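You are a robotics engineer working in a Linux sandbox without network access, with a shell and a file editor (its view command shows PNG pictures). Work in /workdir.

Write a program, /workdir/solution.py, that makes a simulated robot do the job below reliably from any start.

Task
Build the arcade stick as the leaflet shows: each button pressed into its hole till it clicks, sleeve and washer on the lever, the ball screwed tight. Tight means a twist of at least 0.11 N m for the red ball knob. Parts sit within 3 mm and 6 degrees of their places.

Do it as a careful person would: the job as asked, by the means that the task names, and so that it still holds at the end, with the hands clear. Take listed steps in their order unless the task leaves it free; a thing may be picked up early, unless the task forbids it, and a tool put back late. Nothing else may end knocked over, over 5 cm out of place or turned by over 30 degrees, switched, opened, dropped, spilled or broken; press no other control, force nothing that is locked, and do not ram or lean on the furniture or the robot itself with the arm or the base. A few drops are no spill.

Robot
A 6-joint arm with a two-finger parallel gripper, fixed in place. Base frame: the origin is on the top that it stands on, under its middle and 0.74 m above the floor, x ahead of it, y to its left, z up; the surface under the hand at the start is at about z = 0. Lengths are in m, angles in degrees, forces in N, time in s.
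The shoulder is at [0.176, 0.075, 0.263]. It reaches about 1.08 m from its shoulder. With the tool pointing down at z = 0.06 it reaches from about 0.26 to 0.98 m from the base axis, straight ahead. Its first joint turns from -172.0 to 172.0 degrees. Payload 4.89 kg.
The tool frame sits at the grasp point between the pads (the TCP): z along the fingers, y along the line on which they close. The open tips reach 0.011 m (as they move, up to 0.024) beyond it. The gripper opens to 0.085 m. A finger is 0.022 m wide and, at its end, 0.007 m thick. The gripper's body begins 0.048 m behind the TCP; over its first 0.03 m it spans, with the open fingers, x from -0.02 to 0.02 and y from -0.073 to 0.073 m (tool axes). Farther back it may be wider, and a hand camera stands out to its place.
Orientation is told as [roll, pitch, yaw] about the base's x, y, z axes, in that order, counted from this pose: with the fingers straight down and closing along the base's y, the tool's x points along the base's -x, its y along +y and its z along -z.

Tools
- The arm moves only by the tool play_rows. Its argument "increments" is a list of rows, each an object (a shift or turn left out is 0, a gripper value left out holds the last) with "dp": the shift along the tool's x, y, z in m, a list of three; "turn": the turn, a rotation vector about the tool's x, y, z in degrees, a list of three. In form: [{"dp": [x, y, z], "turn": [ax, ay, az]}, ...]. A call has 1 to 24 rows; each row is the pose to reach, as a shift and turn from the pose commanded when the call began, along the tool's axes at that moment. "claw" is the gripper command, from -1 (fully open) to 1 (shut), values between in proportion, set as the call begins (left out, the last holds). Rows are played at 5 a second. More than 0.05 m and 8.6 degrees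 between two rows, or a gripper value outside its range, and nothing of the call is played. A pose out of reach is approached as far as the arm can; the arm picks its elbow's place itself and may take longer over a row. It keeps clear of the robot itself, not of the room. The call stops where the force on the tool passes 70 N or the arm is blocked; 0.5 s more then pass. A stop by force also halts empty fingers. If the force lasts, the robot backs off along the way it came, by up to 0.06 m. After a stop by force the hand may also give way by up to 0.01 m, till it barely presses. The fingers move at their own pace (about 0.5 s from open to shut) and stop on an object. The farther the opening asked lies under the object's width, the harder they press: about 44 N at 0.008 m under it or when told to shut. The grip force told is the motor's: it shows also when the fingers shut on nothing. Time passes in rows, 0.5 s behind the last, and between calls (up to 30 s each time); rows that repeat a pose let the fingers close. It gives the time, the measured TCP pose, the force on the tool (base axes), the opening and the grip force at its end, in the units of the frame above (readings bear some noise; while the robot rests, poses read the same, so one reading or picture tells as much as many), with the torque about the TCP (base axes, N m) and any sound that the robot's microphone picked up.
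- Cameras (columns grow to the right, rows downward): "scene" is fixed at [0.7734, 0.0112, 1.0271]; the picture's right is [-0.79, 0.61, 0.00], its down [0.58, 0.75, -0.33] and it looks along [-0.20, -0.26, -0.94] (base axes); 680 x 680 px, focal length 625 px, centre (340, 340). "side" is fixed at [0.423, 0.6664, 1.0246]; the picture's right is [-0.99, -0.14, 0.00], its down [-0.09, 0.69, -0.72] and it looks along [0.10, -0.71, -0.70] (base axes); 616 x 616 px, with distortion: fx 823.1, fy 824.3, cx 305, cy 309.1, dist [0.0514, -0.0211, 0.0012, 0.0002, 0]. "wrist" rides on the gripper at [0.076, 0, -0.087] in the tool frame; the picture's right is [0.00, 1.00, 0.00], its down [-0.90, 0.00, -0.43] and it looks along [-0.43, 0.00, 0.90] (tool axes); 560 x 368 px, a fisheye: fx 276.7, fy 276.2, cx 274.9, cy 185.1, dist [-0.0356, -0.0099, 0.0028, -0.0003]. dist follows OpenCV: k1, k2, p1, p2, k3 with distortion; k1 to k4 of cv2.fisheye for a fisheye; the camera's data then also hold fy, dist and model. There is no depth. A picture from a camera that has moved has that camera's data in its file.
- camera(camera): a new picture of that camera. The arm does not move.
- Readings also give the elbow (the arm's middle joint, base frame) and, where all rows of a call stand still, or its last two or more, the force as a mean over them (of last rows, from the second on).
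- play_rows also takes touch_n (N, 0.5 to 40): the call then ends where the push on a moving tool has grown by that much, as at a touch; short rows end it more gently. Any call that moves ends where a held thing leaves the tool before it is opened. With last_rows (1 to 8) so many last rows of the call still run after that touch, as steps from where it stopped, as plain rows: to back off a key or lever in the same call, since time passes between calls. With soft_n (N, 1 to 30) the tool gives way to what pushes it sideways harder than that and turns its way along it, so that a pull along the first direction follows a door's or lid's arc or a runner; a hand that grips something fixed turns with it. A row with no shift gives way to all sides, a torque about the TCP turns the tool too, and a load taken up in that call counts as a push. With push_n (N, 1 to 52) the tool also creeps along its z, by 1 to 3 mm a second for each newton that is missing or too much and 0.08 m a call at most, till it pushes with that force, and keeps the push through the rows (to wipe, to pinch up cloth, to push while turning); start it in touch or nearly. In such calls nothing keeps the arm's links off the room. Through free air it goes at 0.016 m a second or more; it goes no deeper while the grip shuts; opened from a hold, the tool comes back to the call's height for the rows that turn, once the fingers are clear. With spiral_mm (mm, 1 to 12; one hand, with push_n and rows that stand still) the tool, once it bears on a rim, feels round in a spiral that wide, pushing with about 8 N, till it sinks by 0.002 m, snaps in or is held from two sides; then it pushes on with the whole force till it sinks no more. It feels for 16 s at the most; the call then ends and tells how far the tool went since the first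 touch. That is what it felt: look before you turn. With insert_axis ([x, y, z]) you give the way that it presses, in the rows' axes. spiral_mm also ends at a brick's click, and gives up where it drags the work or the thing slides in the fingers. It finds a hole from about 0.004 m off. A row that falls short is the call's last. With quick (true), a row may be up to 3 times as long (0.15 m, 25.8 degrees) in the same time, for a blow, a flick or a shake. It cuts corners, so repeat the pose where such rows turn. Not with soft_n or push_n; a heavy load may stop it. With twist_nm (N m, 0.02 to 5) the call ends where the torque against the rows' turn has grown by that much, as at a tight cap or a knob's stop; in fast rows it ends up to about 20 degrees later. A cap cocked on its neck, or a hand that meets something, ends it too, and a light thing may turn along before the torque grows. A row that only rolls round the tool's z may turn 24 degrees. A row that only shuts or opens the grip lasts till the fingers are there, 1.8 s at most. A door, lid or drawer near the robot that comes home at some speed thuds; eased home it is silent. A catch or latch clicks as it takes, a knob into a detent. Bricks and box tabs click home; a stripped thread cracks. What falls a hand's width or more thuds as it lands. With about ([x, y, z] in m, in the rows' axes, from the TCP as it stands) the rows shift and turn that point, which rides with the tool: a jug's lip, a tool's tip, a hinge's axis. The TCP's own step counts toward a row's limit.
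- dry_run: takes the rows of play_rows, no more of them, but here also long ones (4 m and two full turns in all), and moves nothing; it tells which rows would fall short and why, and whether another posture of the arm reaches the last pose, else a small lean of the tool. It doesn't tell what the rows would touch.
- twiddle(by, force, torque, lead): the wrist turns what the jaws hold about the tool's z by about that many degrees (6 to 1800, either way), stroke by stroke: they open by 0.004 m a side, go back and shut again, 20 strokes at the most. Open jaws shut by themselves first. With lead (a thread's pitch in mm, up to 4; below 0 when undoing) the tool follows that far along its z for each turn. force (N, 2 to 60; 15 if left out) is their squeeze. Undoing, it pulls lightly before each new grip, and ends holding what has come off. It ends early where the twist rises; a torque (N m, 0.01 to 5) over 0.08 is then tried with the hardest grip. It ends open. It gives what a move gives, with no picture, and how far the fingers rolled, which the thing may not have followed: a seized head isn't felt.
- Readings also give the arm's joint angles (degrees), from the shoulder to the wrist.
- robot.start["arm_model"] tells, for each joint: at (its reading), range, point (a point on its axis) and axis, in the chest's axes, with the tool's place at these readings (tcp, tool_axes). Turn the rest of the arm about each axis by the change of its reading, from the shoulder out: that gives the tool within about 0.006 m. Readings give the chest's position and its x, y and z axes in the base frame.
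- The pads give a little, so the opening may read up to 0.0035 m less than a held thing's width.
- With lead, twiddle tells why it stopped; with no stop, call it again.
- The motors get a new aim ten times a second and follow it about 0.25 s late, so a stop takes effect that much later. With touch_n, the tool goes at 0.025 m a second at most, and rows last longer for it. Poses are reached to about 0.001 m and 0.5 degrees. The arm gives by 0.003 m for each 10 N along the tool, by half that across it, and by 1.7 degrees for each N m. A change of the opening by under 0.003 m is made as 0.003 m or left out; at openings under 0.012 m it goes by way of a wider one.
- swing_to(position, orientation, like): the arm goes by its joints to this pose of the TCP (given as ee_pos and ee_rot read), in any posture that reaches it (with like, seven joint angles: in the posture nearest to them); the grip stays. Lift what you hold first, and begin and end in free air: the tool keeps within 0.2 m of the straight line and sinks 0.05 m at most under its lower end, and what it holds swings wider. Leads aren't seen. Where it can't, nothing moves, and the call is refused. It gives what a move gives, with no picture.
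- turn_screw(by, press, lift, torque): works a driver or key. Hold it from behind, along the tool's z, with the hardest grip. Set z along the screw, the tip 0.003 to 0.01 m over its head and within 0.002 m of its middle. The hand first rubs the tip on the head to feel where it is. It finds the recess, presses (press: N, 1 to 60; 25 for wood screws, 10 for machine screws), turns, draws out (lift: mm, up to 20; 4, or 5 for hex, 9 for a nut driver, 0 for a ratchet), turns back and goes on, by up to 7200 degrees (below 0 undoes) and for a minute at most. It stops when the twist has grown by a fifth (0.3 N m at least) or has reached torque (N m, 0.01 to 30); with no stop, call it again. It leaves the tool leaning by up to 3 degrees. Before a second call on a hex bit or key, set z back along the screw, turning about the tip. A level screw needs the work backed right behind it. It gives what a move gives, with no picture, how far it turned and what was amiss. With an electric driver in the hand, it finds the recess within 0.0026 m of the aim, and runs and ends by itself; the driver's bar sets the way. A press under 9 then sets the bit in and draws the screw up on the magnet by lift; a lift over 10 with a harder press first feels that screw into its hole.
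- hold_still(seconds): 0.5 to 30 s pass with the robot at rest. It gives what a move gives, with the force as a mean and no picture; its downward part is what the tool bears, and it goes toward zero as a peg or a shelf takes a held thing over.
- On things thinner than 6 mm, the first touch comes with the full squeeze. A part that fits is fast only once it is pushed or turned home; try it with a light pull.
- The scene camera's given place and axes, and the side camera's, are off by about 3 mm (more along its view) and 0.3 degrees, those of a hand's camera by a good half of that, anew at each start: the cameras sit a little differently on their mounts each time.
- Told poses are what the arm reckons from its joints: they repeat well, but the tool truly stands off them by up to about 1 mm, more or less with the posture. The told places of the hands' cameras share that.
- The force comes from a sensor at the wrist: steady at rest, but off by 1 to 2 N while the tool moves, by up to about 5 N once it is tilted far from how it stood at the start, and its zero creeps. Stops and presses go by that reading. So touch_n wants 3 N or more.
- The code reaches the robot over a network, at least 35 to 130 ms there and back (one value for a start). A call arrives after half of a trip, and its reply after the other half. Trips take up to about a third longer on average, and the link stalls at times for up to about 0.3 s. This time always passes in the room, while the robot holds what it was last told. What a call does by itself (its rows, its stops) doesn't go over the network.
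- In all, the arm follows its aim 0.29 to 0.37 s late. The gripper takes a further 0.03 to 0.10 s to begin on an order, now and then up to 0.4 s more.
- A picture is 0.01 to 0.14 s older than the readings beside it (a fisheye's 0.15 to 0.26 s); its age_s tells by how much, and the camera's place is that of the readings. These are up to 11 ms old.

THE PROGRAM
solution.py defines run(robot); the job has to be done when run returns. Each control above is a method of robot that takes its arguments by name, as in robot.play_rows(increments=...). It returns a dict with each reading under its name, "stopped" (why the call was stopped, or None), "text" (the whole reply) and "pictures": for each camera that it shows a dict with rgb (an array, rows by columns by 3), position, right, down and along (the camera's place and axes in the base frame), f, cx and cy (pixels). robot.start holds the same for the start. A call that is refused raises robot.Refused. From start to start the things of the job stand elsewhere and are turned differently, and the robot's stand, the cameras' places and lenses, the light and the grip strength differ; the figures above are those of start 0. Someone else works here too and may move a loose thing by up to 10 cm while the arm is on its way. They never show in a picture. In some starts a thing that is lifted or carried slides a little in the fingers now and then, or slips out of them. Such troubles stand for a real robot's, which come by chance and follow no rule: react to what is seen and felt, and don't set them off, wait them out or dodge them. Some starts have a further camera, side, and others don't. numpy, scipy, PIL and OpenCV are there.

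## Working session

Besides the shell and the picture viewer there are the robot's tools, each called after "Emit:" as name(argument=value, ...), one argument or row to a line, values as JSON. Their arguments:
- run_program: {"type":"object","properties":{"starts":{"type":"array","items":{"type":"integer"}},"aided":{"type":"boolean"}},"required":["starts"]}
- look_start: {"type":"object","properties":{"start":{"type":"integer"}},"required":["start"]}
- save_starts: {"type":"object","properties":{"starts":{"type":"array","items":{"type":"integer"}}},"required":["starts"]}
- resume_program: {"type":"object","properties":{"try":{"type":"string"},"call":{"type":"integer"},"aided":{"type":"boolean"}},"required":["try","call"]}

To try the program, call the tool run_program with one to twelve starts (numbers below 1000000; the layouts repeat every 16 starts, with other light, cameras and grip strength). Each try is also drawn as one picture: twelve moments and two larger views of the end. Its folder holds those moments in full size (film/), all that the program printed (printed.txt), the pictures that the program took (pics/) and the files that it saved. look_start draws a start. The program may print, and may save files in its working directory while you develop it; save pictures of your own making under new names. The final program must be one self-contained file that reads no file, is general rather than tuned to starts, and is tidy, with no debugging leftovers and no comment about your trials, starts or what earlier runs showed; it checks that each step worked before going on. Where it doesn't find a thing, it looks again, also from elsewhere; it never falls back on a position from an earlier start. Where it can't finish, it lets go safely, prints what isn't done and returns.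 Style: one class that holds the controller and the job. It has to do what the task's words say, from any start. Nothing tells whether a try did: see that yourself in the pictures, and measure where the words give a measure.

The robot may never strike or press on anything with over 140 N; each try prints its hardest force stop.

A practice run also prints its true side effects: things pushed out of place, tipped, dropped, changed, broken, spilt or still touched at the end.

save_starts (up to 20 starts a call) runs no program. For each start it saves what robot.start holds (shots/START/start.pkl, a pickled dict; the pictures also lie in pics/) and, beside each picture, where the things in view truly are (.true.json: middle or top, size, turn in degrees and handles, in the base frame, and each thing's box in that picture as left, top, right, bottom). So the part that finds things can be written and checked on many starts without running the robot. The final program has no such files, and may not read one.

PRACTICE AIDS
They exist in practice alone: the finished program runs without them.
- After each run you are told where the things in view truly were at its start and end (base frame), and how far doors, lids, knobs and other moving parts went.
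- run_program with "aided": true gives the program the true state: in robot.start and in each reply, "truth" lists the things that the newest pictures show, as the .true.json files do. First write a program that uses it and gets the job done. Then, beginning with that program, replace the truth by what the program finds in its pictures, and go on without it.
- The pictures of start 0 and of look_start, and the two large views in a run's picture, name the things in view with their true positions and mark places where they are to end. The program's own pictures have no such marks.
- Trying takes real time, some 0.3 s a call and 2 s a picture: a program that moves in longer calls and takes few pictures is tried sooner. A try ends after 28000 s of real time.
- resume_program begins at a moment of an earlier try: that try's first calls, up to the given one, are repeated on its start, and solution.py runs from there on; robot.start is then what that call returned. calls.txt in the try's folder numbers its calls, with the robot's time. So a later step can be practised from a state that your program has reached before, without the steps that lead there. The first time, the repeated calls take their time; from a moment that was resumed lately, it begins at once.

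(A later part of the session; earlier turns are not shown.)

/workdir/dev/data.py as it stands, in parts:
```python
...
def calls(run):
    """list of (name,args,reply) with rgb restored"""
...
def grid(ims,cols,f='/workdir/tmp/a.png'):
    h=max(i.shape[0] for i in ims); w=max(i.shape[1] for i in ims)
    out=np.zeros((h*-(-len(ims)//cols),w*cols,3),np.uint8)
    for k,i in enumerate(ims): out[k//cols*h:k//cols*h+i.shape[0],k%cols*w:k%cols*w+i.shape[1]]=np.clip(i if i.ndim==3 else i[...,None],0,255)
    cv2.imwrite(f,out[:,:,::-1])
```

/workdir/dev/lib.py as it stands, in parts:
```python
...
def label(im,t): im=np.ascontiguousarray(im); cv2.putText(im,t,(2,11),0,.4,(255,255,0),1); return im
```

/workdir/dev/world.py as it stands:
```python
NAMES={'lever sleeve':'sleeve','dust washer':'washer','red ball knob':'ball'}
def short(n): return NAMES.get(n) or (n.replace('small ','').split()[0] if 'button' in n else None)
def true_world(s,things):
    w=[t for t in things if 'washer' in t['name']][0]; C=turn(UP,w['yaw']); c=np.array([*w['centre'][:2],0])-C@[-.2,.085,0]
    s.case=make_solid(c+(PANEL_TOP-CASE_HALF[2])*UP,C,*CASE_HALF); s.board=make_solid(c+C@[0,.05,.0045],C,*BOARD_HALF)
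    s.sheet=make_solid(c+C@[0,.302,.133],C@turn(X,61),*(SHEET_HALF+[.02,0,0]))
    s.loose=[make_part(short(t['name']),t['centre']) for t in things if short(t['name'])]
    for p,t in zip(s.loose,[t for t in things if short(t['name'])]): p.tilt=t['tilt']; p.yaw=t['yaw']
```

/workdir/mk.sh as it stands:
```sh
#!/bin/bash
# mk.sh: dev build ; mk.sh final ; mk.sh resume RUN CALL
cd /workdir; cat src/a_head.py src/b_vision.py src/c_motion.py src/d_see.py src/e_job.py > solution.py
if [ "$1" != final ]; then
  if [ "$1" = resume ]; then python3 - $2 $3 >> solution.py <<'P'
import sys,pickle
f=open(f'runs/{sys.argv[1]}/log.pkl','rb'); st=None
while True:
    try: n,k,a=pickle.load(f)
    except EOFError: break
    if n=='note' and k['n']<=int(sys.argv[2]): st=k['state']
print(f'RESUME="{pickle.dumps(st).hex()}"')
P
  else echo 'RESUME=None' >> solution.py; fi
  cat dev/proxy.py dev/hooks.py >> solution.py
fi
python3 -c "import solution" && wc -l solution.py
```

Emit:
run_program(
  starts=[1600,1601,1602,1603,1604,1605,1606,1607,1608,1609,1610,1611],
)

```text
start 1600: the program ran to its end; ended at 852 s after 509 calls; force stops 0; side effects: none; picture: runs/023_start1600/film.png
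truly, at the start (base frame, m): lever sleeve middle [0.596, -0.5, 0.021], turned 177.0 degrees; dust washer middle [0.644, -0.488, 0.018], turned 135.0 degrees; red arcade button middle [0.598, 0.048, 0.016], turned 161.0 degrees; blue arcade button middle [0.733, -0.56, 0.025], turned 149.0 degrees; yellow arcade button middle [0.706, -0.423, 0.025], turned -86.0 degrees; green arcade button middle [0.364, -0.102, 0.025], turned -45.0 degrees; yellow arcade button middle [0.405, -0.317, 0.025], turned 125.0 degrees; green arcade button middle [0.795, -0.403, 0.025], turned 23.0 degrees; red arcade button middle [0.499, -0.429, 0.025], turned -12.0 degrees; blue arcade button middle [0.349, 0.009, 0.016], turned -133.0 degrees; small white arcade button middle [0.315, -0.326, 0.025], turned -142.0 degrees; small orange arcade button middle [0.632, -0.626, 0.025], turned -110.0 degrees; red ball knob middle [0.244, -0.218, 0.025], turned 24.0 degrees; arcade stick leaflet middle [0.329, -0.519, 0.133], turned 135.0 degrees; arcade stick case middle [0.562, -0.286, 0.053], turned 135.0 degrees; arcade work board middle [0.527, -0.322, 0.011], turned 135.0 degrees
truly, at the end (base frame, m): lever sleeve middle [0.628, -0.345, 0.076], turned -169.0 degrees; dust washer middle [0.628, -0.346, 0.065], turned 135.0 degrees; red arcade button middle [0.527, -0.227, 0.058], turned 160.0 degrees; blue arcade button middle [0.503, -0.195, 0.058], turned -142.0 degrees; yellow arcade button middle [0.594, -0.274, 0.058], turned -141.0 degrees; green arcade button middle [0.556, -0.256, 0.058], turned -138.0 degrees; yellow arcade button middle [0.495, -0.253, 0.058], turned -160.0 degrees; green arcade button middle [0.471, -0.22, 0.058], turned 35.0 degrees; red arcade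 button middle [0.561, -0.299, 0.058], turned 3.0 degrees; blue arcade button middle [0.523, -0.281, 0.058], turned -146.0 degrees; small white arcade button middle [0.478, -0.301, 0.058], turned -128.0 degrees; small orange arcade button middle [0.45, -0.272, 0.058], turned -18.0 degrees; red ball knob middle [0.628, -0.345, 0.104], turned -80.0 degrees; arcade stick case middle [0.563, -0.287, 0.053], turned 135.0 degrees; arcade work board middle [0.527, -0.322, 0.011], turned 135.0 degrees; arcade stick leaflet middle [0.329, -0.519, 0.133], turned 135.0 degrees
The arcade stick is built.

start 1601: the program ran to its end; ended at 841 s after 480 calls; force stops 0; side effects: none; picture: runs/023_start1601/film.png
truly, at the start (base frame, m): lever sleeve middle [0.746, -0.276, 0.021], turned 5.0 degrees; dust washer middle [0.8, -0.24, 0.018], turned -180.0 degrees; red arcade button middle [0.399, 0.006, 0.016], turned 158.0 degrees; blue arcade button middle [0.858, -0.216, 0.025], turned -25.0 degrees; yellow arcade button middle [0.711, 0.094, 0.016], turned -25.0 degrees; green arcade button middle [0.336, -0.317, 0.025], turned 174.0 degrees; yellow arcade button middle [0.492, -0.296, 0.025], turned -177.0 degrees; green arcade button middle [0.861, -0.152, 0.025], turned -177.0 degrees; red arcade button middle [0.8, -0.165, 0.025], turned 0.0 degrees; blue arcade button middle [0.406, 0.083, 0.016], turned -116.0 degrees; small white arcade button middle [0.443, -0.323, 0.025], turned -83.0 degrees; small orange arcade button middle [0.915, -0.294, 0.025], turned 154.0 degrees; red ball knob middle [0.322, -0.194, 0.025], turned -134.0 degrees; arcade stick case middle [0.6, -0.155, 0.053], turned 180.0 degrees; arcade work board middle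 [0.6, -0.205, 0.011], turned 180.0 degrees
truly, at the end (base frame, m): lever sleeve middle [0.689, -0.151, 0.076], turned 3.0 degrees; dust washer middle [0.688, -0.151, 0.065], turned -180.0 degrees; red arcade button middle [0.534, -0.138, 0.058], turned 84.0 degrees; blue arcade button middle [0.569, -0.179, 0.058], turned -86.0 degrees; yellow arcade button middle [0.614, -0.124, 0.058], turned -117.0 degrees; green arcade button middle [0.574, -0.138, 0.058], turned -107.0 degrees; yellow arcade button middle [0.529, -0.179, 0.058], turned -115.0 degrees; green arcade button middle [0.489, -0.173, 0.058], turned 156.0 degrees; red arcade button middle [0.609, -0.165, 0.058], turned 1.0 degrees; blue arcade button middle [0.494, -0.132, 0.058], turned -169.0 degrees; small white arcade button middle [0.551, -0.225, 0.058], turned -68.0 degrees; small orange arcade button middle [0.511, -0.225, 0.058], turned 98.0 degrees; red ball knob middle [0.689, -0.15, 0.104], turned -163.0 degrees; arcade stick case middle [0.601, -0.155, 0.053], turned -180.0 degrees; arcade work board middle [0.601, -0.205, 0.011], turned 180.0 degrees; arcade stick leaflet middle [0.61, -0.484, 0.133], turned -180.0 degrees
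The arcade stick is built.

start 1602: the program ran to its end; ended at 1122 s after 633 calls; force stops 0; side effects: none; picture: runs/023_start1602/film.png
truly, at the start (base frame, m): lever sleeve middle [0.619, -0.365, 0.021], turned -156.0 degrees; dust washer middle [0.8, -0.29, 0.018], turned -180.0 degrees; red arcade button middle [0.353, -0.068, 0.016], turned 34.0 degrees; blue arcade button middle [0.949, -0.349, 0.016], turned 53.0 degrees; yellow arcade button middle [0.919, -0.175, 0.025], turned -169.0 degrees; green arcade button middle [0.255, -0.233, 0.016], turned 106.0 degrees; yellow arcade button middle [0.529, -0.341, 0.025], turned -34.0 degrees; green arcade button middle [0.811, -0.204, 0.025], turned 175.0 degrees; red arcade button middle [0.801, -0.395, 0.025], turned -165.0 degrees; blue arcade button middle [0.385, -0.157, 0.025], turned 172.0 degrees; small white arcade button middle [0.422, -0.318, 0.025], turned 164.0 degrees; small orange arcade button middle [0.885, -0.224, 0.025], turned -87.0 degrees; red ball knob middle [0.364, -0.319, 0.025], turned -79.0 degrees; arcade stick case middle [0.6, -0.205, 0.053], turned 180.0 degrees; arcade work board middle [0.6, -0.255, 0.011], turned 180.0 degrees; arcade stick leaflet middle [0.582, -0.528, 0.133], turned 180.0 degrees
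truly, at the end (base frame, m): lever sleeve middle [0.688, -0.201, 0.076], turned -142.0 degrees; dust washer middle [0.689, -0.201, 0.065], turned 180.0 degrees; red arcade button middle [0.609, -0.216, 0.058], turned -102.0 degrees; blue arcade button middle [0.494, -0.183, 0.058], turned 120.0 degrees; yellow arcade button middle [0.614, -0.175, 0.058], turned -96.0 degrees; green arcade button middle [0.574, -0.189, 0.058], turned -55.0 degrees; yellow arcade button middle [0.529, -0.23, 0.058], turned 31.0 degrees; green arcade button middle [0.489, -0.224, 0.058], turned 147.0 degrees; red arcade button middle [0.534, -0.189, 0.058], turned -165.0 degrees; blue arcade button middle [0.569, -0.23, 0.058], turned -159.0 degrees; small white arcade button middle [0.551, -0.276, 0.058], turned 176.0 degrees; small orange arcade button middle [0.511, -0.276, 0.058], turned 120.0 degrees; red ball knob middle [0.689, -0.2, 0.104], turned -17.0 degrees; arcade stick case middle [0.601, -0.206, 0.053], turned -180.0 degrees; arcade work board middle [0.6, -0.255, 0.011], turned 180.0 degrees; arcade stick leaflet middle [0.582, -0.528, 0.133], turned 180.0 degrees
The arcade stick is built.

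start 1603: the program ran to its end; ended at 1020 s after 567 calls; force stops 0; side effects: none; picture: runs/023_start1603/film.png
truly, at the start (base frame, m): lever sleeve middle [0.655, -0.445, 0.021], turned -178.0 degrees; dust washer middle [0.75, -0.34, 0.018], turned -180.0 degrees; red arcade button middle [0.359, -0.073, 0.016], turned 31.0 degrees; blue arcade button middle [0.829, -0.445, 0.025], turned -77.0 degrees; yellow arcade button middle [0.682, -0.094, 0.016], turned -142.0 degrees; green arcade button middle [0.196, -0.348, 0.016], turned 56.0 degrees; yellow arcade button middle [0.483, -0.39, 0.025], turned 156.0 degrees; green arcade button middle [0.762, -0.106, 0.016], turned -63.0 degrees; red arcade button middle [0.641, -0.395, 0.025], turned 166.0 degrees; blue arcade button middle [0.353, -0.13, 0.016], turned -178.0 degrees; small white arcade button middle [0.339, -0.294, 0.025], turned 118.0 degrees; small orange arcade button middle [0.861, -0.383, 0.025], turned 62.0 degrees; red ball knob middle [0.272, -0.401, 0.025], turned 173.0 degrees; arcade stick leaflet middle [0.564, -0.588, 0.133], turned 178.0 degrees; arcade stick case middle [0.55, -0.255, 0.053], turned 180.0 degrees; arcade work board middle [0.55, -0.305, 0.011], turned 180.0 degrees
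truly, at the end (base frame, m): lever sleeve middle [0.639, -0.25, 0.076], turned -162.0 degrees; dust washer middle [0.638, -0.25, 0.065], turned 179.0 degrees; red arcade button middle [0.483, -0.238, 0.058], turned 18.0 degrees; blue arcade button middle [0.443, -0.232, 0.058], turned -126.0 degrees; yellow arcade button middle [0.479, -0.279, 0.058], turned -173.0 degrees; green arcade button middle [0.523, -0.238, 0.058], turned -165.0 degrees; yellow arcade button middle [0.563, -0.224, 0.058], turned 154.0 degrees; green arcade button middle [0.439, -0.274, 0.058], turned -137.0 degrees; red arcade button middle [0.559, -0.265, 0.058], turned 169.0 degrees; blue arcade button middle [0.519, -0.279, 0.058], turned -60.0 degrees; small white arcade button middle [0.501, -0.325, 0.058], turned 136.0 degrees; small orange arcade button middle [0.461, -0.325, 0.058], turned 29.0 degrees; red ball knob middle [0.638, -0.25, 0.104], turned -142.0 degrees; arcade stick case middle [0.551, -0.255, 0.053], turned -180.0 degrees; arcade work board middle [0.55, -0.305, 0.011], turned 180.0 degrees; arcade stick leaflet middle [0.564, -0.588, 0.133], turned 178.0 degrees
Step 10 (blue): it has moved.
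The arcade stick is built.

start 1604: the program ran to its end; ended at 910 s after 546 calls; force stops 0; side effects: none; picture: runs/023_start1604/film.png
truly, at the start (base frame, m): lever sleeve middle [0.111, -0.741, 0.021], turned -180.0 degrees; dust washer middle [0.209, -0.799, 0.018], turned 90.0 degrees; red arcade button middle [0.425, -0.409, 0.016], turned 138.0 degrees; blue arcade button middle [0.206, -0.851, 0.025], turned 72.0 degrees; yellow arcade button middle [0.351, -0.95, 0.016], turned 40.0 degrees; green arcade button middle [0.118, -0.297, 0.025], turned 80.0 degrees; yellow arcade button middle [0.284, -0.399, 0.025], turned -90.0 degrees; green arcade button middle [0.49, -0.882, 0.016], turned 84.0 degrees; red arcade button middle [0.284, -0.799, 0.025], turned -90.0 degrees; blue arcade button middle [0.354, -0.247, 0.016], turned -47.0 degrees; small white arcade button middle [0.097, -0.401, 0.025], turned 152.0 degrees; small orange arcade button middle [0.144, -0.869, 0.025], turned 5.0 degrees; red ball knob middle [0.271, -0.323, 0.025], turned -62.0 degrees; arcade stick case middle [0.294, -0.599, 0.053], turned 90.0 degrees; arcade work board middle [0.244, -0.599, 0.011], turned 90.0 degrees
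truly, at the end (base frame, m): lever sleeve middle [0.3, -0.688, 0.076], turned -165.0 degrees; dust washer middle [0.3, -0.687, 0.065], turned 90.0 degrees; red arcade button middle [0.311, -0.533, 0.058], turned 91.0 degrees; blue arcade button middle [0.27, -0.568, 0.058], turned 27.0 degrees; yellow arcade button middle [0.325, -0.613, 0.058], turned -90.0 degrees; green arcade button middle [0.276, -0.488, 0.058], turned 173.0 degrees; yellow arcade button middle [0.27, -0.528, 0.058], turned -105.0 degrees; green arcade button middle [0.311, -0.573, 0.058], turned 176.0 degrees; red arcade button middle [0.284, -0.608, 0.058], turned -88.0 degrees; blue arcade button middle [0.317, -0.493, 0.058], turned 74.0 degrees; small white arcade button middle [0.224, -0.55, 0.058], turned 170.0 degrees; small orange arcade button middle [0.224, -0.51, 0.058], turned -55.0 degrees; red ball knob middle [0.299, -0.688, 0.104], turned -62.0 degrees; arcade stick case middle [0.294, -0.6, 0.053], turned 90.0 degrees; arcade work board middle [0.244, -0.6, 0.011], turned 90.0 degrees; arcade stick leaflet middle [-0.037, -0.596, 0.133], turned 90.0 degrees
The arcade stick is built.

start 1605: the program ran to its end; ended at 871 s after 500 calls; force stops 0; side effects: none; picture: runs/023_start1605/film.png
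truly, at the start (base frame, m): lever sleeve middle [0.59, -0.367, 0.021], turned -95.0 degrees; dust washer middle [0.8, -0.29, 0.018], turned -180.0 degrees; red arcade button middle [0.318, -0.185, 0.025], turned 172.0 degrees; blue arcade button middle [0.849, -0.227, 0.025], turned 172.0 degrees; yellow arcade button middle [0.728, -0.013, 0.016], turned -62.0 degrees; green arcade button middle [0.374, -0.392, 0.025], turned -50.0 degrees; yellow arcade button middle [0.523, -0.34, 0.025], turned 79.0 degrees; green arcade button middle [0.901, -0.153, 0.025], turned -135.0 degrees; red arcade button middle [0.714, -0.404, 0.025], turned 158.0 degrees; blue arcade button middle [0.344, -0.035, 0.016], turned -62.0 degrees; small white arcade button middle [0.449, -0.353, 0.025], turned 130.0 degrees; small orange arcade button middle [0.89, -0.327, 0.025], turned 160.0 degrees; red ball knob middle [0.284, -0.255, 0.025], turned 133.0 degrees; arcade stick leaflet middle [0.59, -0.538, 0.133], turned 180.0 degrees; arcade work board middle [0.6, -0.255, 0.011], turned 180.0 degrees; arcade stick case middle [0.6, -0.205, 0.053], turned 180.0 degrees
truly, at the end (base frame, m): lever sleeve middle [0.688, -0.201, 0.076], turned -82.0 degrees; dust washer middle [0.689, -0.2, 0.065], turned 180.0 degrees; red arcade button middle [0.608, -0.215, 0.058], turned -156.0 degrees; blue arcade button middle [0.568, -0.229, 0.058], turned 154.0 degrees; yellow arcade button middle [0.613, -0.174, 0.058], turned -153.0 degrees; green arcade button middle [0.488, -0.223, 0.058], turned -51.0 degrees; yellow arcade button middle [0.528, -0.229, 0.058], turned 168.0 degrees; green arcade button middle [0.573, -0.188, 0.058], turned 168.0 degrees; red arcade button middle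 [0.533, -0.188, 0.058], turned 154.0 degrees; blue arcade button middle [0.493, -0.182, 0.058], turned -45.0 degrees; small white arcade button middle [0.55, -0.275, 0.058], turned 144.0 degrees; small orange arcade button middle [0.51, -0.275, 0.058], turned 58.0 degrees; red ball knob middle [0.688, -0.2, 0.104], turned 122.0 degrees; arcade stick case middle [0.6, -0.205, 0.053], turned -180.0 degrees; arcade work board middle [0.6, -0.255, 0.011], turned -180.0 degrees; arcade stick leaflet middle [0.59, -0.538, 0.133], turned 180.0 degrees
The arcade stick is built.

start 1606: the program ran to its end; ended at 943 s after 535 calls; force stops 0; side effects: none; picture: runs/023_start1606/film.png
truly, at the start (base frame, m): lever sleeve middle [0.571, -0.36, 0.021], turned 117.0 degrees; dust washer middle [0.8, -0.29, 0.018], turned 180.0 degrees; red arcade button middle [0.255, -0.122, 0.016], turned 81.0 degrees; blue arcade button middle [0.897, -0.312, 0.025], turned -22.0 degrees; yellow arcade button middle [0.898, -0.15, 0.025], turned 117.0 degrees; green arcade button middle [0.326, -0.254, 0.025], turned 79.0 degrees; yellow arcade button middle [0.4, -0.215, 0.025], turned 0.0 degrees; green arcade button middle [0.706, -0.018, 0.016], turned -53.0 degrees; red arcade button middle [0.66, -0.36, 0.025], turned -34.0 degrees; blue arcade button middle [0.373, -0.146, 0.025], turned -6.0 degrees; small white arcade button middle [0.414, -0.33, 0.025], turned -27.0 degrees; small orange arcade button middle [0.89, -0.384, 0.025], turned -25.0 degrees; red ball knob middle [0.29, -0.358, 0.025], turned 100.0 degrees; arcade stick case middle [0.6, -0.205, 0.053], turned 180.0 degrees; arcade work board middle [0.6, -0.255, 0.011], turned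 180.0 degrees; arcade stick leaflet middle [0.618, -0.524, 0.133], turned -179.0 degrees
truly, at the end (base frame, m): lever sleeve middle [0.688, -0.2, 0.076], turned 131.0 degrees; dust washer middle [0.689, -0.201, 0.065], turned 180.0 degrees; red arcade button middle [0.534, -0.189, 0.058], turned -36.0 degrees; blue arcade button middle [0.494, -0.183, 0.058], turned -54.0 degrees; yellow arcade button middle [0.614, -0.175, 0.058], turned 27.0 degrees; green arcade button middle [0.489, -0.224, 0.058], turned 109.0 degrees; yellow arcade button middle [0.529, -0.23, 0.058], turned -1.0 degrees; green arcade button middle [0.574, -0.189, 0.058], turned -99.0 degrees; red arcade button middle [0.609, -0.216, 0.058], turned -37.0 degrees; blue arcade button middle [0.569, -0.23, 0.058], turned 40.0 degrees; small white arcade button middle [0.551, -0.276, 0.058], turned -12.0 degrees; small orange arcade button middle [0.511, -0.276, 0.058], turned -55.0 degrees; red ball knob middle [0.689, -0.2, 0.104], turned 85.0 degrees; arcade stick case middle [0.601, -0.206, 0.053], turned -180.0 degrees; arcade work board middle [0.601, -0.255, 0.011], turned 180.0 degrees; arcade stick leaflet middle [0.618, -0.524, 0.133], turned -179.0 degrees
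Step 3 (red): it has moved.
The arcade stick is built.

start 1607: the program ran to its end; ended at 1054 s after 625 calls; force stops 0; side effects: none; picture: runs/023_start1607/film.png
truly, at the start (base frame, m): lever sleeve middle [0.794, -0.422, 0.007], turned 180.0 degrees; dust washer middle [0.8, -0.29, 0.018], turned -180.0 degrees; red arcade button middle [0.422, 0.002, 0.016], turned 89.0 degrees; blue arcade button middle [0.855, -0.441, 0.016], turned -16.0 degrees; yellow arcade button middle [0.785, 0.012, 0.016], turned 73.0 degrees; green arcade button middle [0.357, -0.322, 0.025], turned -15.0 degrees; yellow arcade button middle [0.548, -0.366, 0.025], turned -65.0 degrees; green arcade button middle [0.852, -0.019, 0.016], turned 110.0 degrees; red arcade button middle [0.746, -0.375, 0.025], turned -134.0 degrees; blue arcade button middle [0.304, -0.138, 0.025], turned 175.0 degrees; small white arcade button middle [0.603, -0.373, 0.025], turned 166.0 degrees; small orange arcade button middle [0.963, -0.34, 0.013], turned -120.0 degrees; red ball knob middle [0.176, -0.331, 0.016], turned -124.0 degrees
truly, at the end (base frame, m): lever sleeve middle [0.688, -0.2, 0.076], turned 29.0 degrees; dust washer middle [0.689, -0.2, 0.065], turned 180.0 degrees; red arcade button middle [0.533, -0.188, 0.058], turned 9.0 degrees; blue arcade button middle [0.569, -0.229, 0.058], turned -89.0 degrees; yellow arcade button middle [0.613, -0.174, 0.058], turned 102.0 degrees; green arcade button middle [0.489, -0.224, 0.058], turned 30.0 degrees; yellow arcade button middle [0.529, -0.229, 0.058], turned -126.0 degrees; green arcade button middle [0.573, -0.188, 0.058], turned 69.0 degrees; red arcade button middle [0.609, -0.215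, 0.058], turned -133.0 degrees; blue arcade button middle [0.493, -0.183, 0.058], turned 53.0 degrees; small white arcade button middle [0.551, -0.275, 0.058], turned 166.0 degrees; small orange arcade button middle [0.511, -0.275, 0.058], turned -148.0 degrees; red ball knob middle [0.688, -0.2, 0.104], turned -79.0 degrees; arcade stick case middle [0.6, -0.205, 0.053], turned -180.0 degrees; arcade work board middle [0.601, -0.256, 0.011], turned 180.0 degrees; arcade stick leaflet middle [0.603, -0.536, 0.133], turned -179.0 degrees
Step 11 (sleeve): the fingers met something.
Step 11 (sleeve): the fingers met something.
Step 11 (sleeve): the fingers met something.
The arcade stick is built.

start 1608: the program ran to its end; ended at 1047 s after 578 calls; force stops 0; side effects: none; picture: runs/023_start1608/film.png
truly, at the start (base frame, m): lever sleeve middle [0.633, -0.359, 0.021], turned 92.0 degrees; dust washer middle [0.8, -0.29, 0.018], turned -180.0 degrees; red arcade button middle [0.234, -0.109, 0.016], turned -40.0 degrees; blue arcade button middle [0.87, -0.215, 0.025], turned 0.0 degrees; yellow arcade button middle [0.92, -0.008, 0.016], turned 121.0 degrees; green arcade button middle [0.363, -0.364, 0.025], turned -30.0 degrees; yellow arcade button middle [0.462, -0.391, 0.025], turned 103.0 degrees; green arcade button middle [0.762, -0.042, 0.016], turned -99.0 degrees; red arcade button middle [0.8, -0.215, 0.025], turned 0.0 degrees; blue arcade button middle [0.426, 0.02, 0.016], turned 132.0 degrees; small white arcade button middle [0.414, -0.348, 0.025], turned -4.0 degrees; small orange arcade button middle [0.875, -0.428, 0.013], turned -38.0 degrees; red ball knob middle [0.19, -0.328, 0.017], turned 118.0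 degrees
truly, at the end (base frame, m): lever sleeve middle [0.689, -0.2, 0.076], turned 108.0 degrees; dust washer middle [0.689, -0.2, 0.065], turned -180.0 degrees; red arcade button middle [0.534, -0.189, 0.058], turned -8.0 degrees; blue arcade button middle [0.569, -0.23, 0.058], turned 1.0 degrees; yellow arcade button middle [0.614, -0.175, 0.058], turned 79.0 degrees; green arcade button middle [0.574, -0.189, 0.058], turned 45.0 degrees; yellow arcade button middle [0.529, -0.23, 0.058], turned 75.0 degrees; green arcade button middle [0.489, -0.224, 0.058], turned -114.0 degrees; red arcade button middle [0.609, -0.216, 0.058], turned -13.0 degrees; blue arcade button middle [0.494, -0.183, 0.058], turned 83.0 degrees; small white arcade button middle [0.551, -0.276, 0.058], turned 6.0 degrees; small orange arcade button middle [0.511, -0.276, 0.058], turned -136.0 degrees; red ball knob middle [0.689, -0.2, 0.104], turned 132.0 degrees; arcade stick case middle [0.601, -0.206, 0.053], turned -180.0 degrees; arcade work board middle [0.601, -0.256, 0.011], turned 180.0 degrees; arcade stick leaflet middle [0.602, -0.535, 0.133], turned -179.0 degrees
The arcade stick is built.

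start 1609: the program ran to its end; ended at 2097 s after 1020 calls; force stops 0; side effects: none; picture: runs/023_start1609/film.png
truly, at the start (base frame, m): lever sleeve middle [0.441, -0.259, 0.021], turned 150.0 degrees; dust washer middle [0.34, -0.25, 0.018], turned -90.0 degrees; red arcade button middle [0.103, -0.671, 0.016], turned 116.0 degrees; blue arcade button middle [0.427, -0.177, 0.025], turned -105.0 degrees; yellow arcade button middle [0.002, -0.232, 0.016], turned 31.0 degrees; green arcade button middle [0.423, -0.689, 0.025], turned 147.0 degrees; yellow arcade button middle [0.386, -0.57, 0.025], turned 1.0 degrees; green arcade button middle [0.246, -0.132, 0.025], turned -9.0 degrees; red arcade button middle [0.405, -0.331, 0.025], turned -120.0 degrees; blue arcade button middle [0.183, -0.808, 0.016], turned 62.0 degrees; small white arcade button middle [0.446, -0.49, 0.025], turned 34.0 degrees; small orange arcade button middle [0.287, -0.196, 0.025], turned -26.0 degrees; red ball knob middle [0.331, -0.877, 0.016], turned -1.0 degrees; arcade stick case middle [0.255, -0.45, 0.053], turned -90.0 degrees; arcade work board middle [0.305, -0.45, 0.011], turned -90.0 degrees; arcade stick leaflet middle [0.585, -0.464, 0.133], turned -89.0 degrees
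truly, at the end (base frame, m): lever sleeve middle [0.25, -0.363, 0.076], turned 106.0 degrees; dust washer middle [0.25, -0.363, 0.065], turned -105.0 degrees; red arcade button middle [0.238, -0.517, 0.058], turned 89.0 degrees; blue arcade button middle [0.279, -0.482, 0.058], turned -150.0 degrees; yellow arcade button middle [0.224, -0.437, 0.058], turned -10.0 degrees; green arcade button middle [0.273, -0.562, 0.058], turned 133.0 degrees; yellow arcade button middle [0.279, -0.522, 0.058], turned 77.0 degrees; green arcade button middle [0.238, -0.477, 0.058], turned 33.0 degrees; red arcade button middle [0.265, -0.442, 0.058], turned -136.0 degrees; blue arcade button middle [0.232, -0.557, 0.058], turned 63.0 degrees; small white arcade button middle [0.325, -0.5, 0.058], turned 18.0 degrees; small orange arcade button middle [0.325, -0.54, 0.058], turned -29.0 degrees; red ball knob middle [0.25, -0.362, 0.104], turned 104.0 degrees; arcade stick case middle [0.255, -0.45, 0.053], turned -90.0 degrees; arcade work board middle [0.305, -0.45, 0.011], turned -90.0 degrees; arcade stick leaflet middle [0.585, -0.464, 0.133], turned -89.0 degrees
Step 8 (green): it does not go in.
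Step 8 (green): it cannot be grasped there.
Step 8 (green): it cannot be grasped there.
Step 8 (green): it cannot be grasped there.
Step 11 (sleeve): it is not home.
Step 11 (sleeve): it does not go down the lever.
Step 11 (sleeve): it is not home.
Step 11 (sleeve): it is nowhere in sight.
Step 11 (sleeve): it cannot be grasped there.
Step 11 (sleeve): the fingers did not get it.
The arcade stick is built.

start 1610: the program ran to its end; ended at 926 s after 556 calls; force stops 0; side effects: none; picture: runs/023_start1610/film.png
truly, at the start (base frame, m): lever sleeve middle [0.706, -0.364, 0.021], turned -125.0 degrees; dust washer middle [0.8, -0.29, 0.018], turned -180.0 degrees; red arcade button middle [0.237, -0.168, 0.016], turned -4.0 degrees; blue arcade button middle [0.844, -0.347, 0.025], turned -100.0 degrees; yellow arcade button middle [0.812, 0.026, 0.016], turned -81.0 degrees; green arcade button middle [0.37, -0.337, 0.025], turned -177.0 degrees; yellow arcade button middle [0.497, -0.337, 0.025], turned 63.0 degrees; green arcade button middle [0.909, -0.138, 0.025], turned 174.0 degrees; red arcade button middle [0.8, -0.215, 0.025], turned 0.0 degrees; blue arcade button middle [0.334, -0.183, 0.025], turned -86.0 degrees; small white arcade button middle [0.637, -0.404, 0.025], turned 51.0 degrees; small orange arcade button middle [0.915, -0.377, 0.025], turned -15.0 degrees; red ball knob middle [0.375, -0.258, 0.025], turned -80.0 degrees; arcade stick case middle [0.6, -0.205, 0.053], turned 180.0 degrees; arcade work board middle [0.6, -0.255, 0.011], turned 180.0 degrees
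truly, at the end (base frame, m): lever sleeve middle [0.69, -0.2, 0.076], turned -109.0 degrees; dust washer middle [0.689, -0.199, 0.065], turned 179.0 degrees; red arcade button middle [0.61, -0.215, 0.058], turned 40.0 degrees; blue arcade button middle [0.495, -0.183, 0.058], turned 55.0 degrees; yellow arcade button middle [0.615, -0.174, 0.058], turned -168.0 degrees; green arcade button middle [0.49, -0.224, 0.058], turned -165.0 degrees; yellow arcade button middle [0.53, -0.23, 0.058], turned 137.0 degrees; green arcade button middle [0.575, -0.188, 0.058], turned 109.0 degrees; red arcade button middle [0.535, -0.189, 0.058], turned -46.0 degrees; blue arcade button middle [0.57, -0.229, 0.058], turned -42.0 degrees; small white arcade button middle [0.552, -0.276, 0.058], turned 51.0 degrees; small orange arcade button middle [0.512, -0.276, 0.058], turned 45.0 degrees; red ball knob middle [0.69, -0.2, 0.104], turned -147.0 degrees; arcade stick case middle [0.602, -0.205, 0.053], turned -180.0 degrees; arcade work board middle [0.601, -0.255, 0.011], turned 180.0 degrees; arcade stick leaflet middle [0.667, -0.536, 0.133], turned 180.0 degrees
Step 3 (red): it has moved.
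The arcade stick is built.

start 1611: the program ran to its end; ended at 1031 s after 586 calls; force stops 0; side effects: none; picture: runs/023_start1611/film.png
truly, at the start (base frame, m): lever sleeve middle [0.458, -0.542, 0.021], turned 51.0 degrees; dust washer middle [0.573, -0.559, 0.018], turned 135.0 degrees; red arcade button middle [0.471, -0.103, 0.016], turned -19.0 degrees; blue arcade button middle [0.634, -0.575, 0.025], turned 107.0 degrees; yellow arcade button middle [0.748, -0.42, 0.016], turned 136.0 degrees; green arcade button middle [0.272, -0.144, 0.025], turned -100.0 degrees; yellow arcade button middle [0.279, -0.296, 0.025], turned -116.0 degrees; green arcade button middle [0.802, -0.481, 0.016], turned 12.0 degrees; red arcade button middle [0.626, -0.506, 0.025], turned -45.0 degrees; blue arcade button middle [0.408, -0.041, 0.016], turned -40.0 degrees; small white arcade button middle [0.303, -0.355, 0.025], turned -20.0 degrees; small orange arcade button middle [0.607, -0.663, 0.025], turned -105.0 degrees; red ball knob middle [0.189, -0.279, 0.025], turned -138.0 degrees; arcade stick case middle [0.491, -0.357, 0.053], turned 135.0 degrees; arcade work board middle [0.456, -0.392, 0.011], turned 135.0 degrees
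truly, at the end (base frame, m): lever sleeve middle [0.558, -0.417, 0.076], turned 66.0 degrees; dust washer middle [0.558, -0.417, 0.065], turned 135.0 degrees; red arcade button middle [0.457, -0.298, 0.058], turned -64.0 degrees; blue arcade button middle [0.453, -0.352, 0.058], turned 14.0 degrees; yellow arcade button middle [0.523, -0.345, 0.058], turned -140.0 degrees; green arcade button middle [0.4, -0.291, 0.058], turned -162.0 degrees; yellow arcade button middle [0.424, -0.324, 0.058], turned -88.0 degrees; green arcade button middle [0.485, -0.327, 0.058], turned -27.0 degrees; red arcade button middle [0.491, -0.371, 0.058], turned -47.0 degrees; blue arcade button middle [0.433, -0.266, 0.058], turned 75.0 degrees; small white arcade button middle [0.407, -0.372, 0.058], turned -2.0 degrees; small orange arcade button middle [0.379, -0.344, 0.058], turned 164.0 degrees; red ball knob middle [0.558, -0.416, 0.104], turned 146.0 degrees; arcade stick case middle [0.492, -0.358, 0.053], turned 135.0 degrees; arcade work board middle [0.457, -0.393, 0.011], turned 135.0 degrees; arcade stick leaflet middle [0.26, -0.586, 0.133], turned 135.0 degrees
Step 8 (green): stopped in row 17: the held thing left the tool; the commanded pose is now the measured one.
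The arcade stick is built.
```

```bash
cd /workdir; cp solution.py tmp/final_023.py; cp -r src tmp/src_023; cat runs/023_start1609/printed.txt; ls runs/023_start1609 runs/023_start1609/pics | head -20; ls runs/023_start1609/pics | wc -l; sed -n 1,5p runs/023_start1609/calls.txt
```

```text
Step 8 (green): it does not go in.
Step 8 (green): it cannot be grasped there.
Step 8 (green): it cannot be grasped there.
Step 8 (green): it cannot be grasped there.
Step 11 (sleeve): it is not home.
Step 11 (sleeve): it does not go down the lever.
Step 11 (sleeve): it is not home.
Step 11 (sleeve): it is nowhere in sight.
Step 11 (sleeve): it cannot be grasped there.
Step 11 (sleeve): the fingers did not get it.
The arcade stick is built.
runs/023_start1609:
calls.txt
film
film.png
pics
printed.txt
solution.py

runs/023_start1609/pics:
000_scene.json
000_scene.png
000_side.json
000_side.png
000_wrist.json
000_wrist.png
001_scene.json
001_scene.png
005_scene.json
005_scene.png
007_wrist.json
536
1 0.1 s camera
2 2.6 s play_rows
3 5.2 s play_rows
4 5.3 s camera
5 9.2 s play_rows
```

View /workdir/runs/023_start1609/film.png

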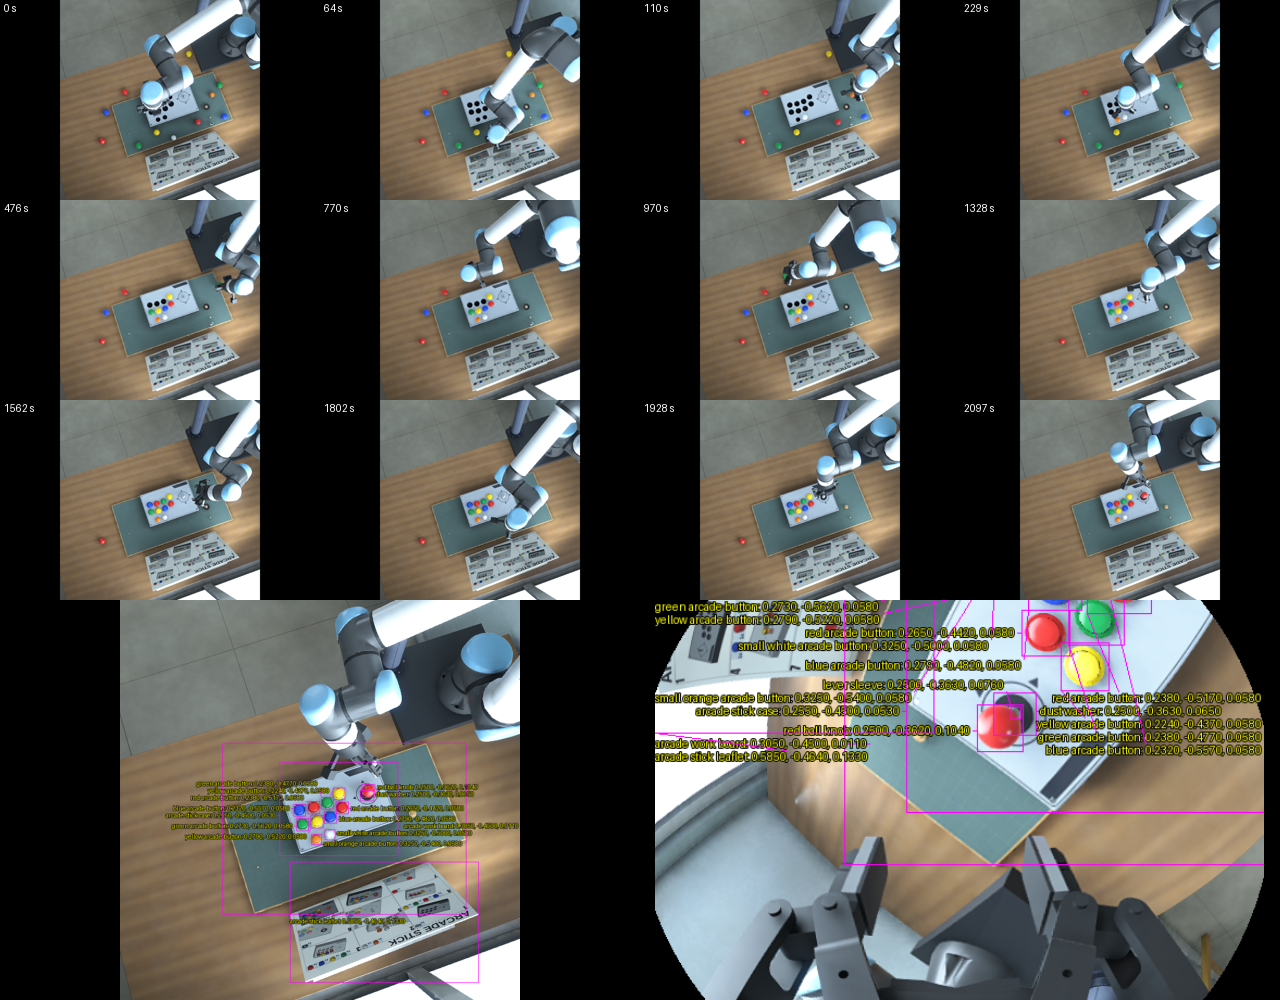

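```bash
cd /workdir/dev; cat > t44.py <<'E'
from lib import *
import glob
run,a,b,step=sys.argv[1],float(sys.argv[2]),float(sys.argv[3]),int(sys.argv[4])
T={int(l.split()[0]):float(l.split()[1]) for l in open(f'../runs/{run}/calls.txt') if l.split()[0].isdigit()}
cams=[int(l.split()[0]) for l in open(f'../runs/{run}/calls.txt') if 'camera' in l]
F=sorted([f for f in glob.glob(f'../runs/{run}/pics/*.png') if '/000_' not in f],key=lambda f:int(f.split('/')[-1].split('_')[0]))
print(len(cams),len(F))
ims=[]
for n,f in zip(cams,F):
    if a<=T[n]<=b and 'wrist' in f:
        im=cv2.imread(f)[70:310,155:395,::-1].astype(np.float32); ims.append(label(im,f'{f.split("/")[-1][:-10]} {T[n]:.0f}s'))
print(len(ims)); grid(ims[::step][:30],6)
E
python3 t44.py 023_start1609 470 700 1
```

```text
265 265
29
```

View /workdir/tmp/a.png

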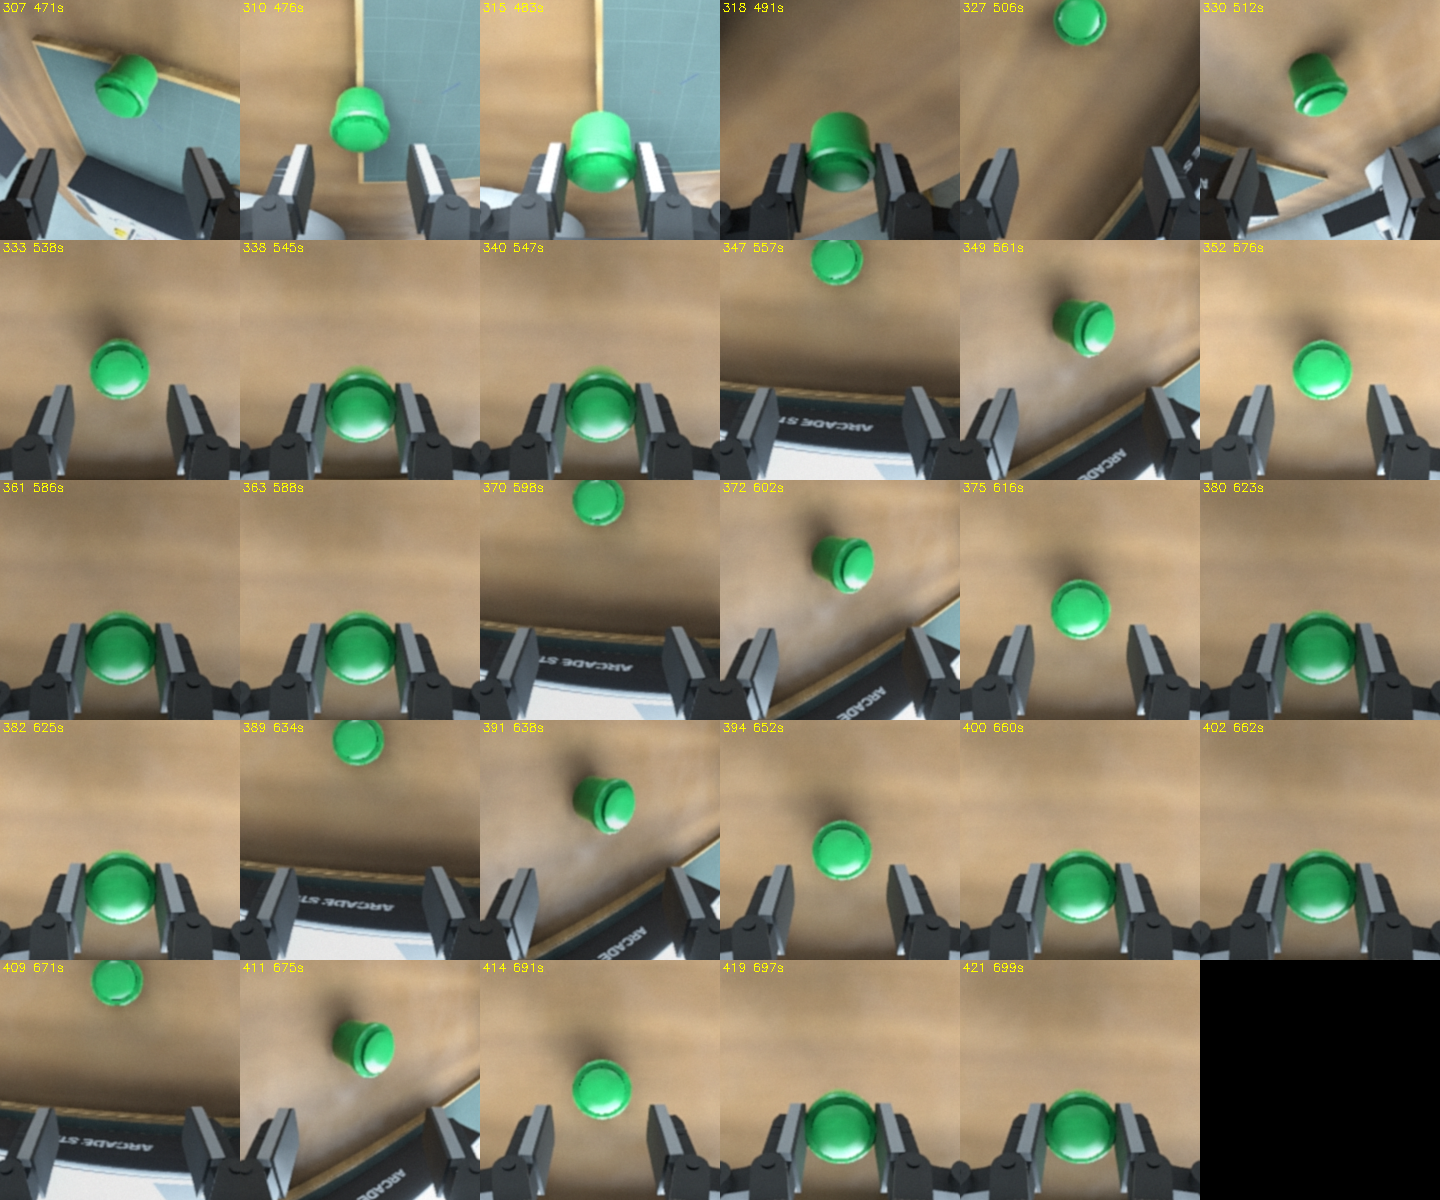

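```bash
cd /workdir; ./mk.sh
```

```text
1557 solution.py
```

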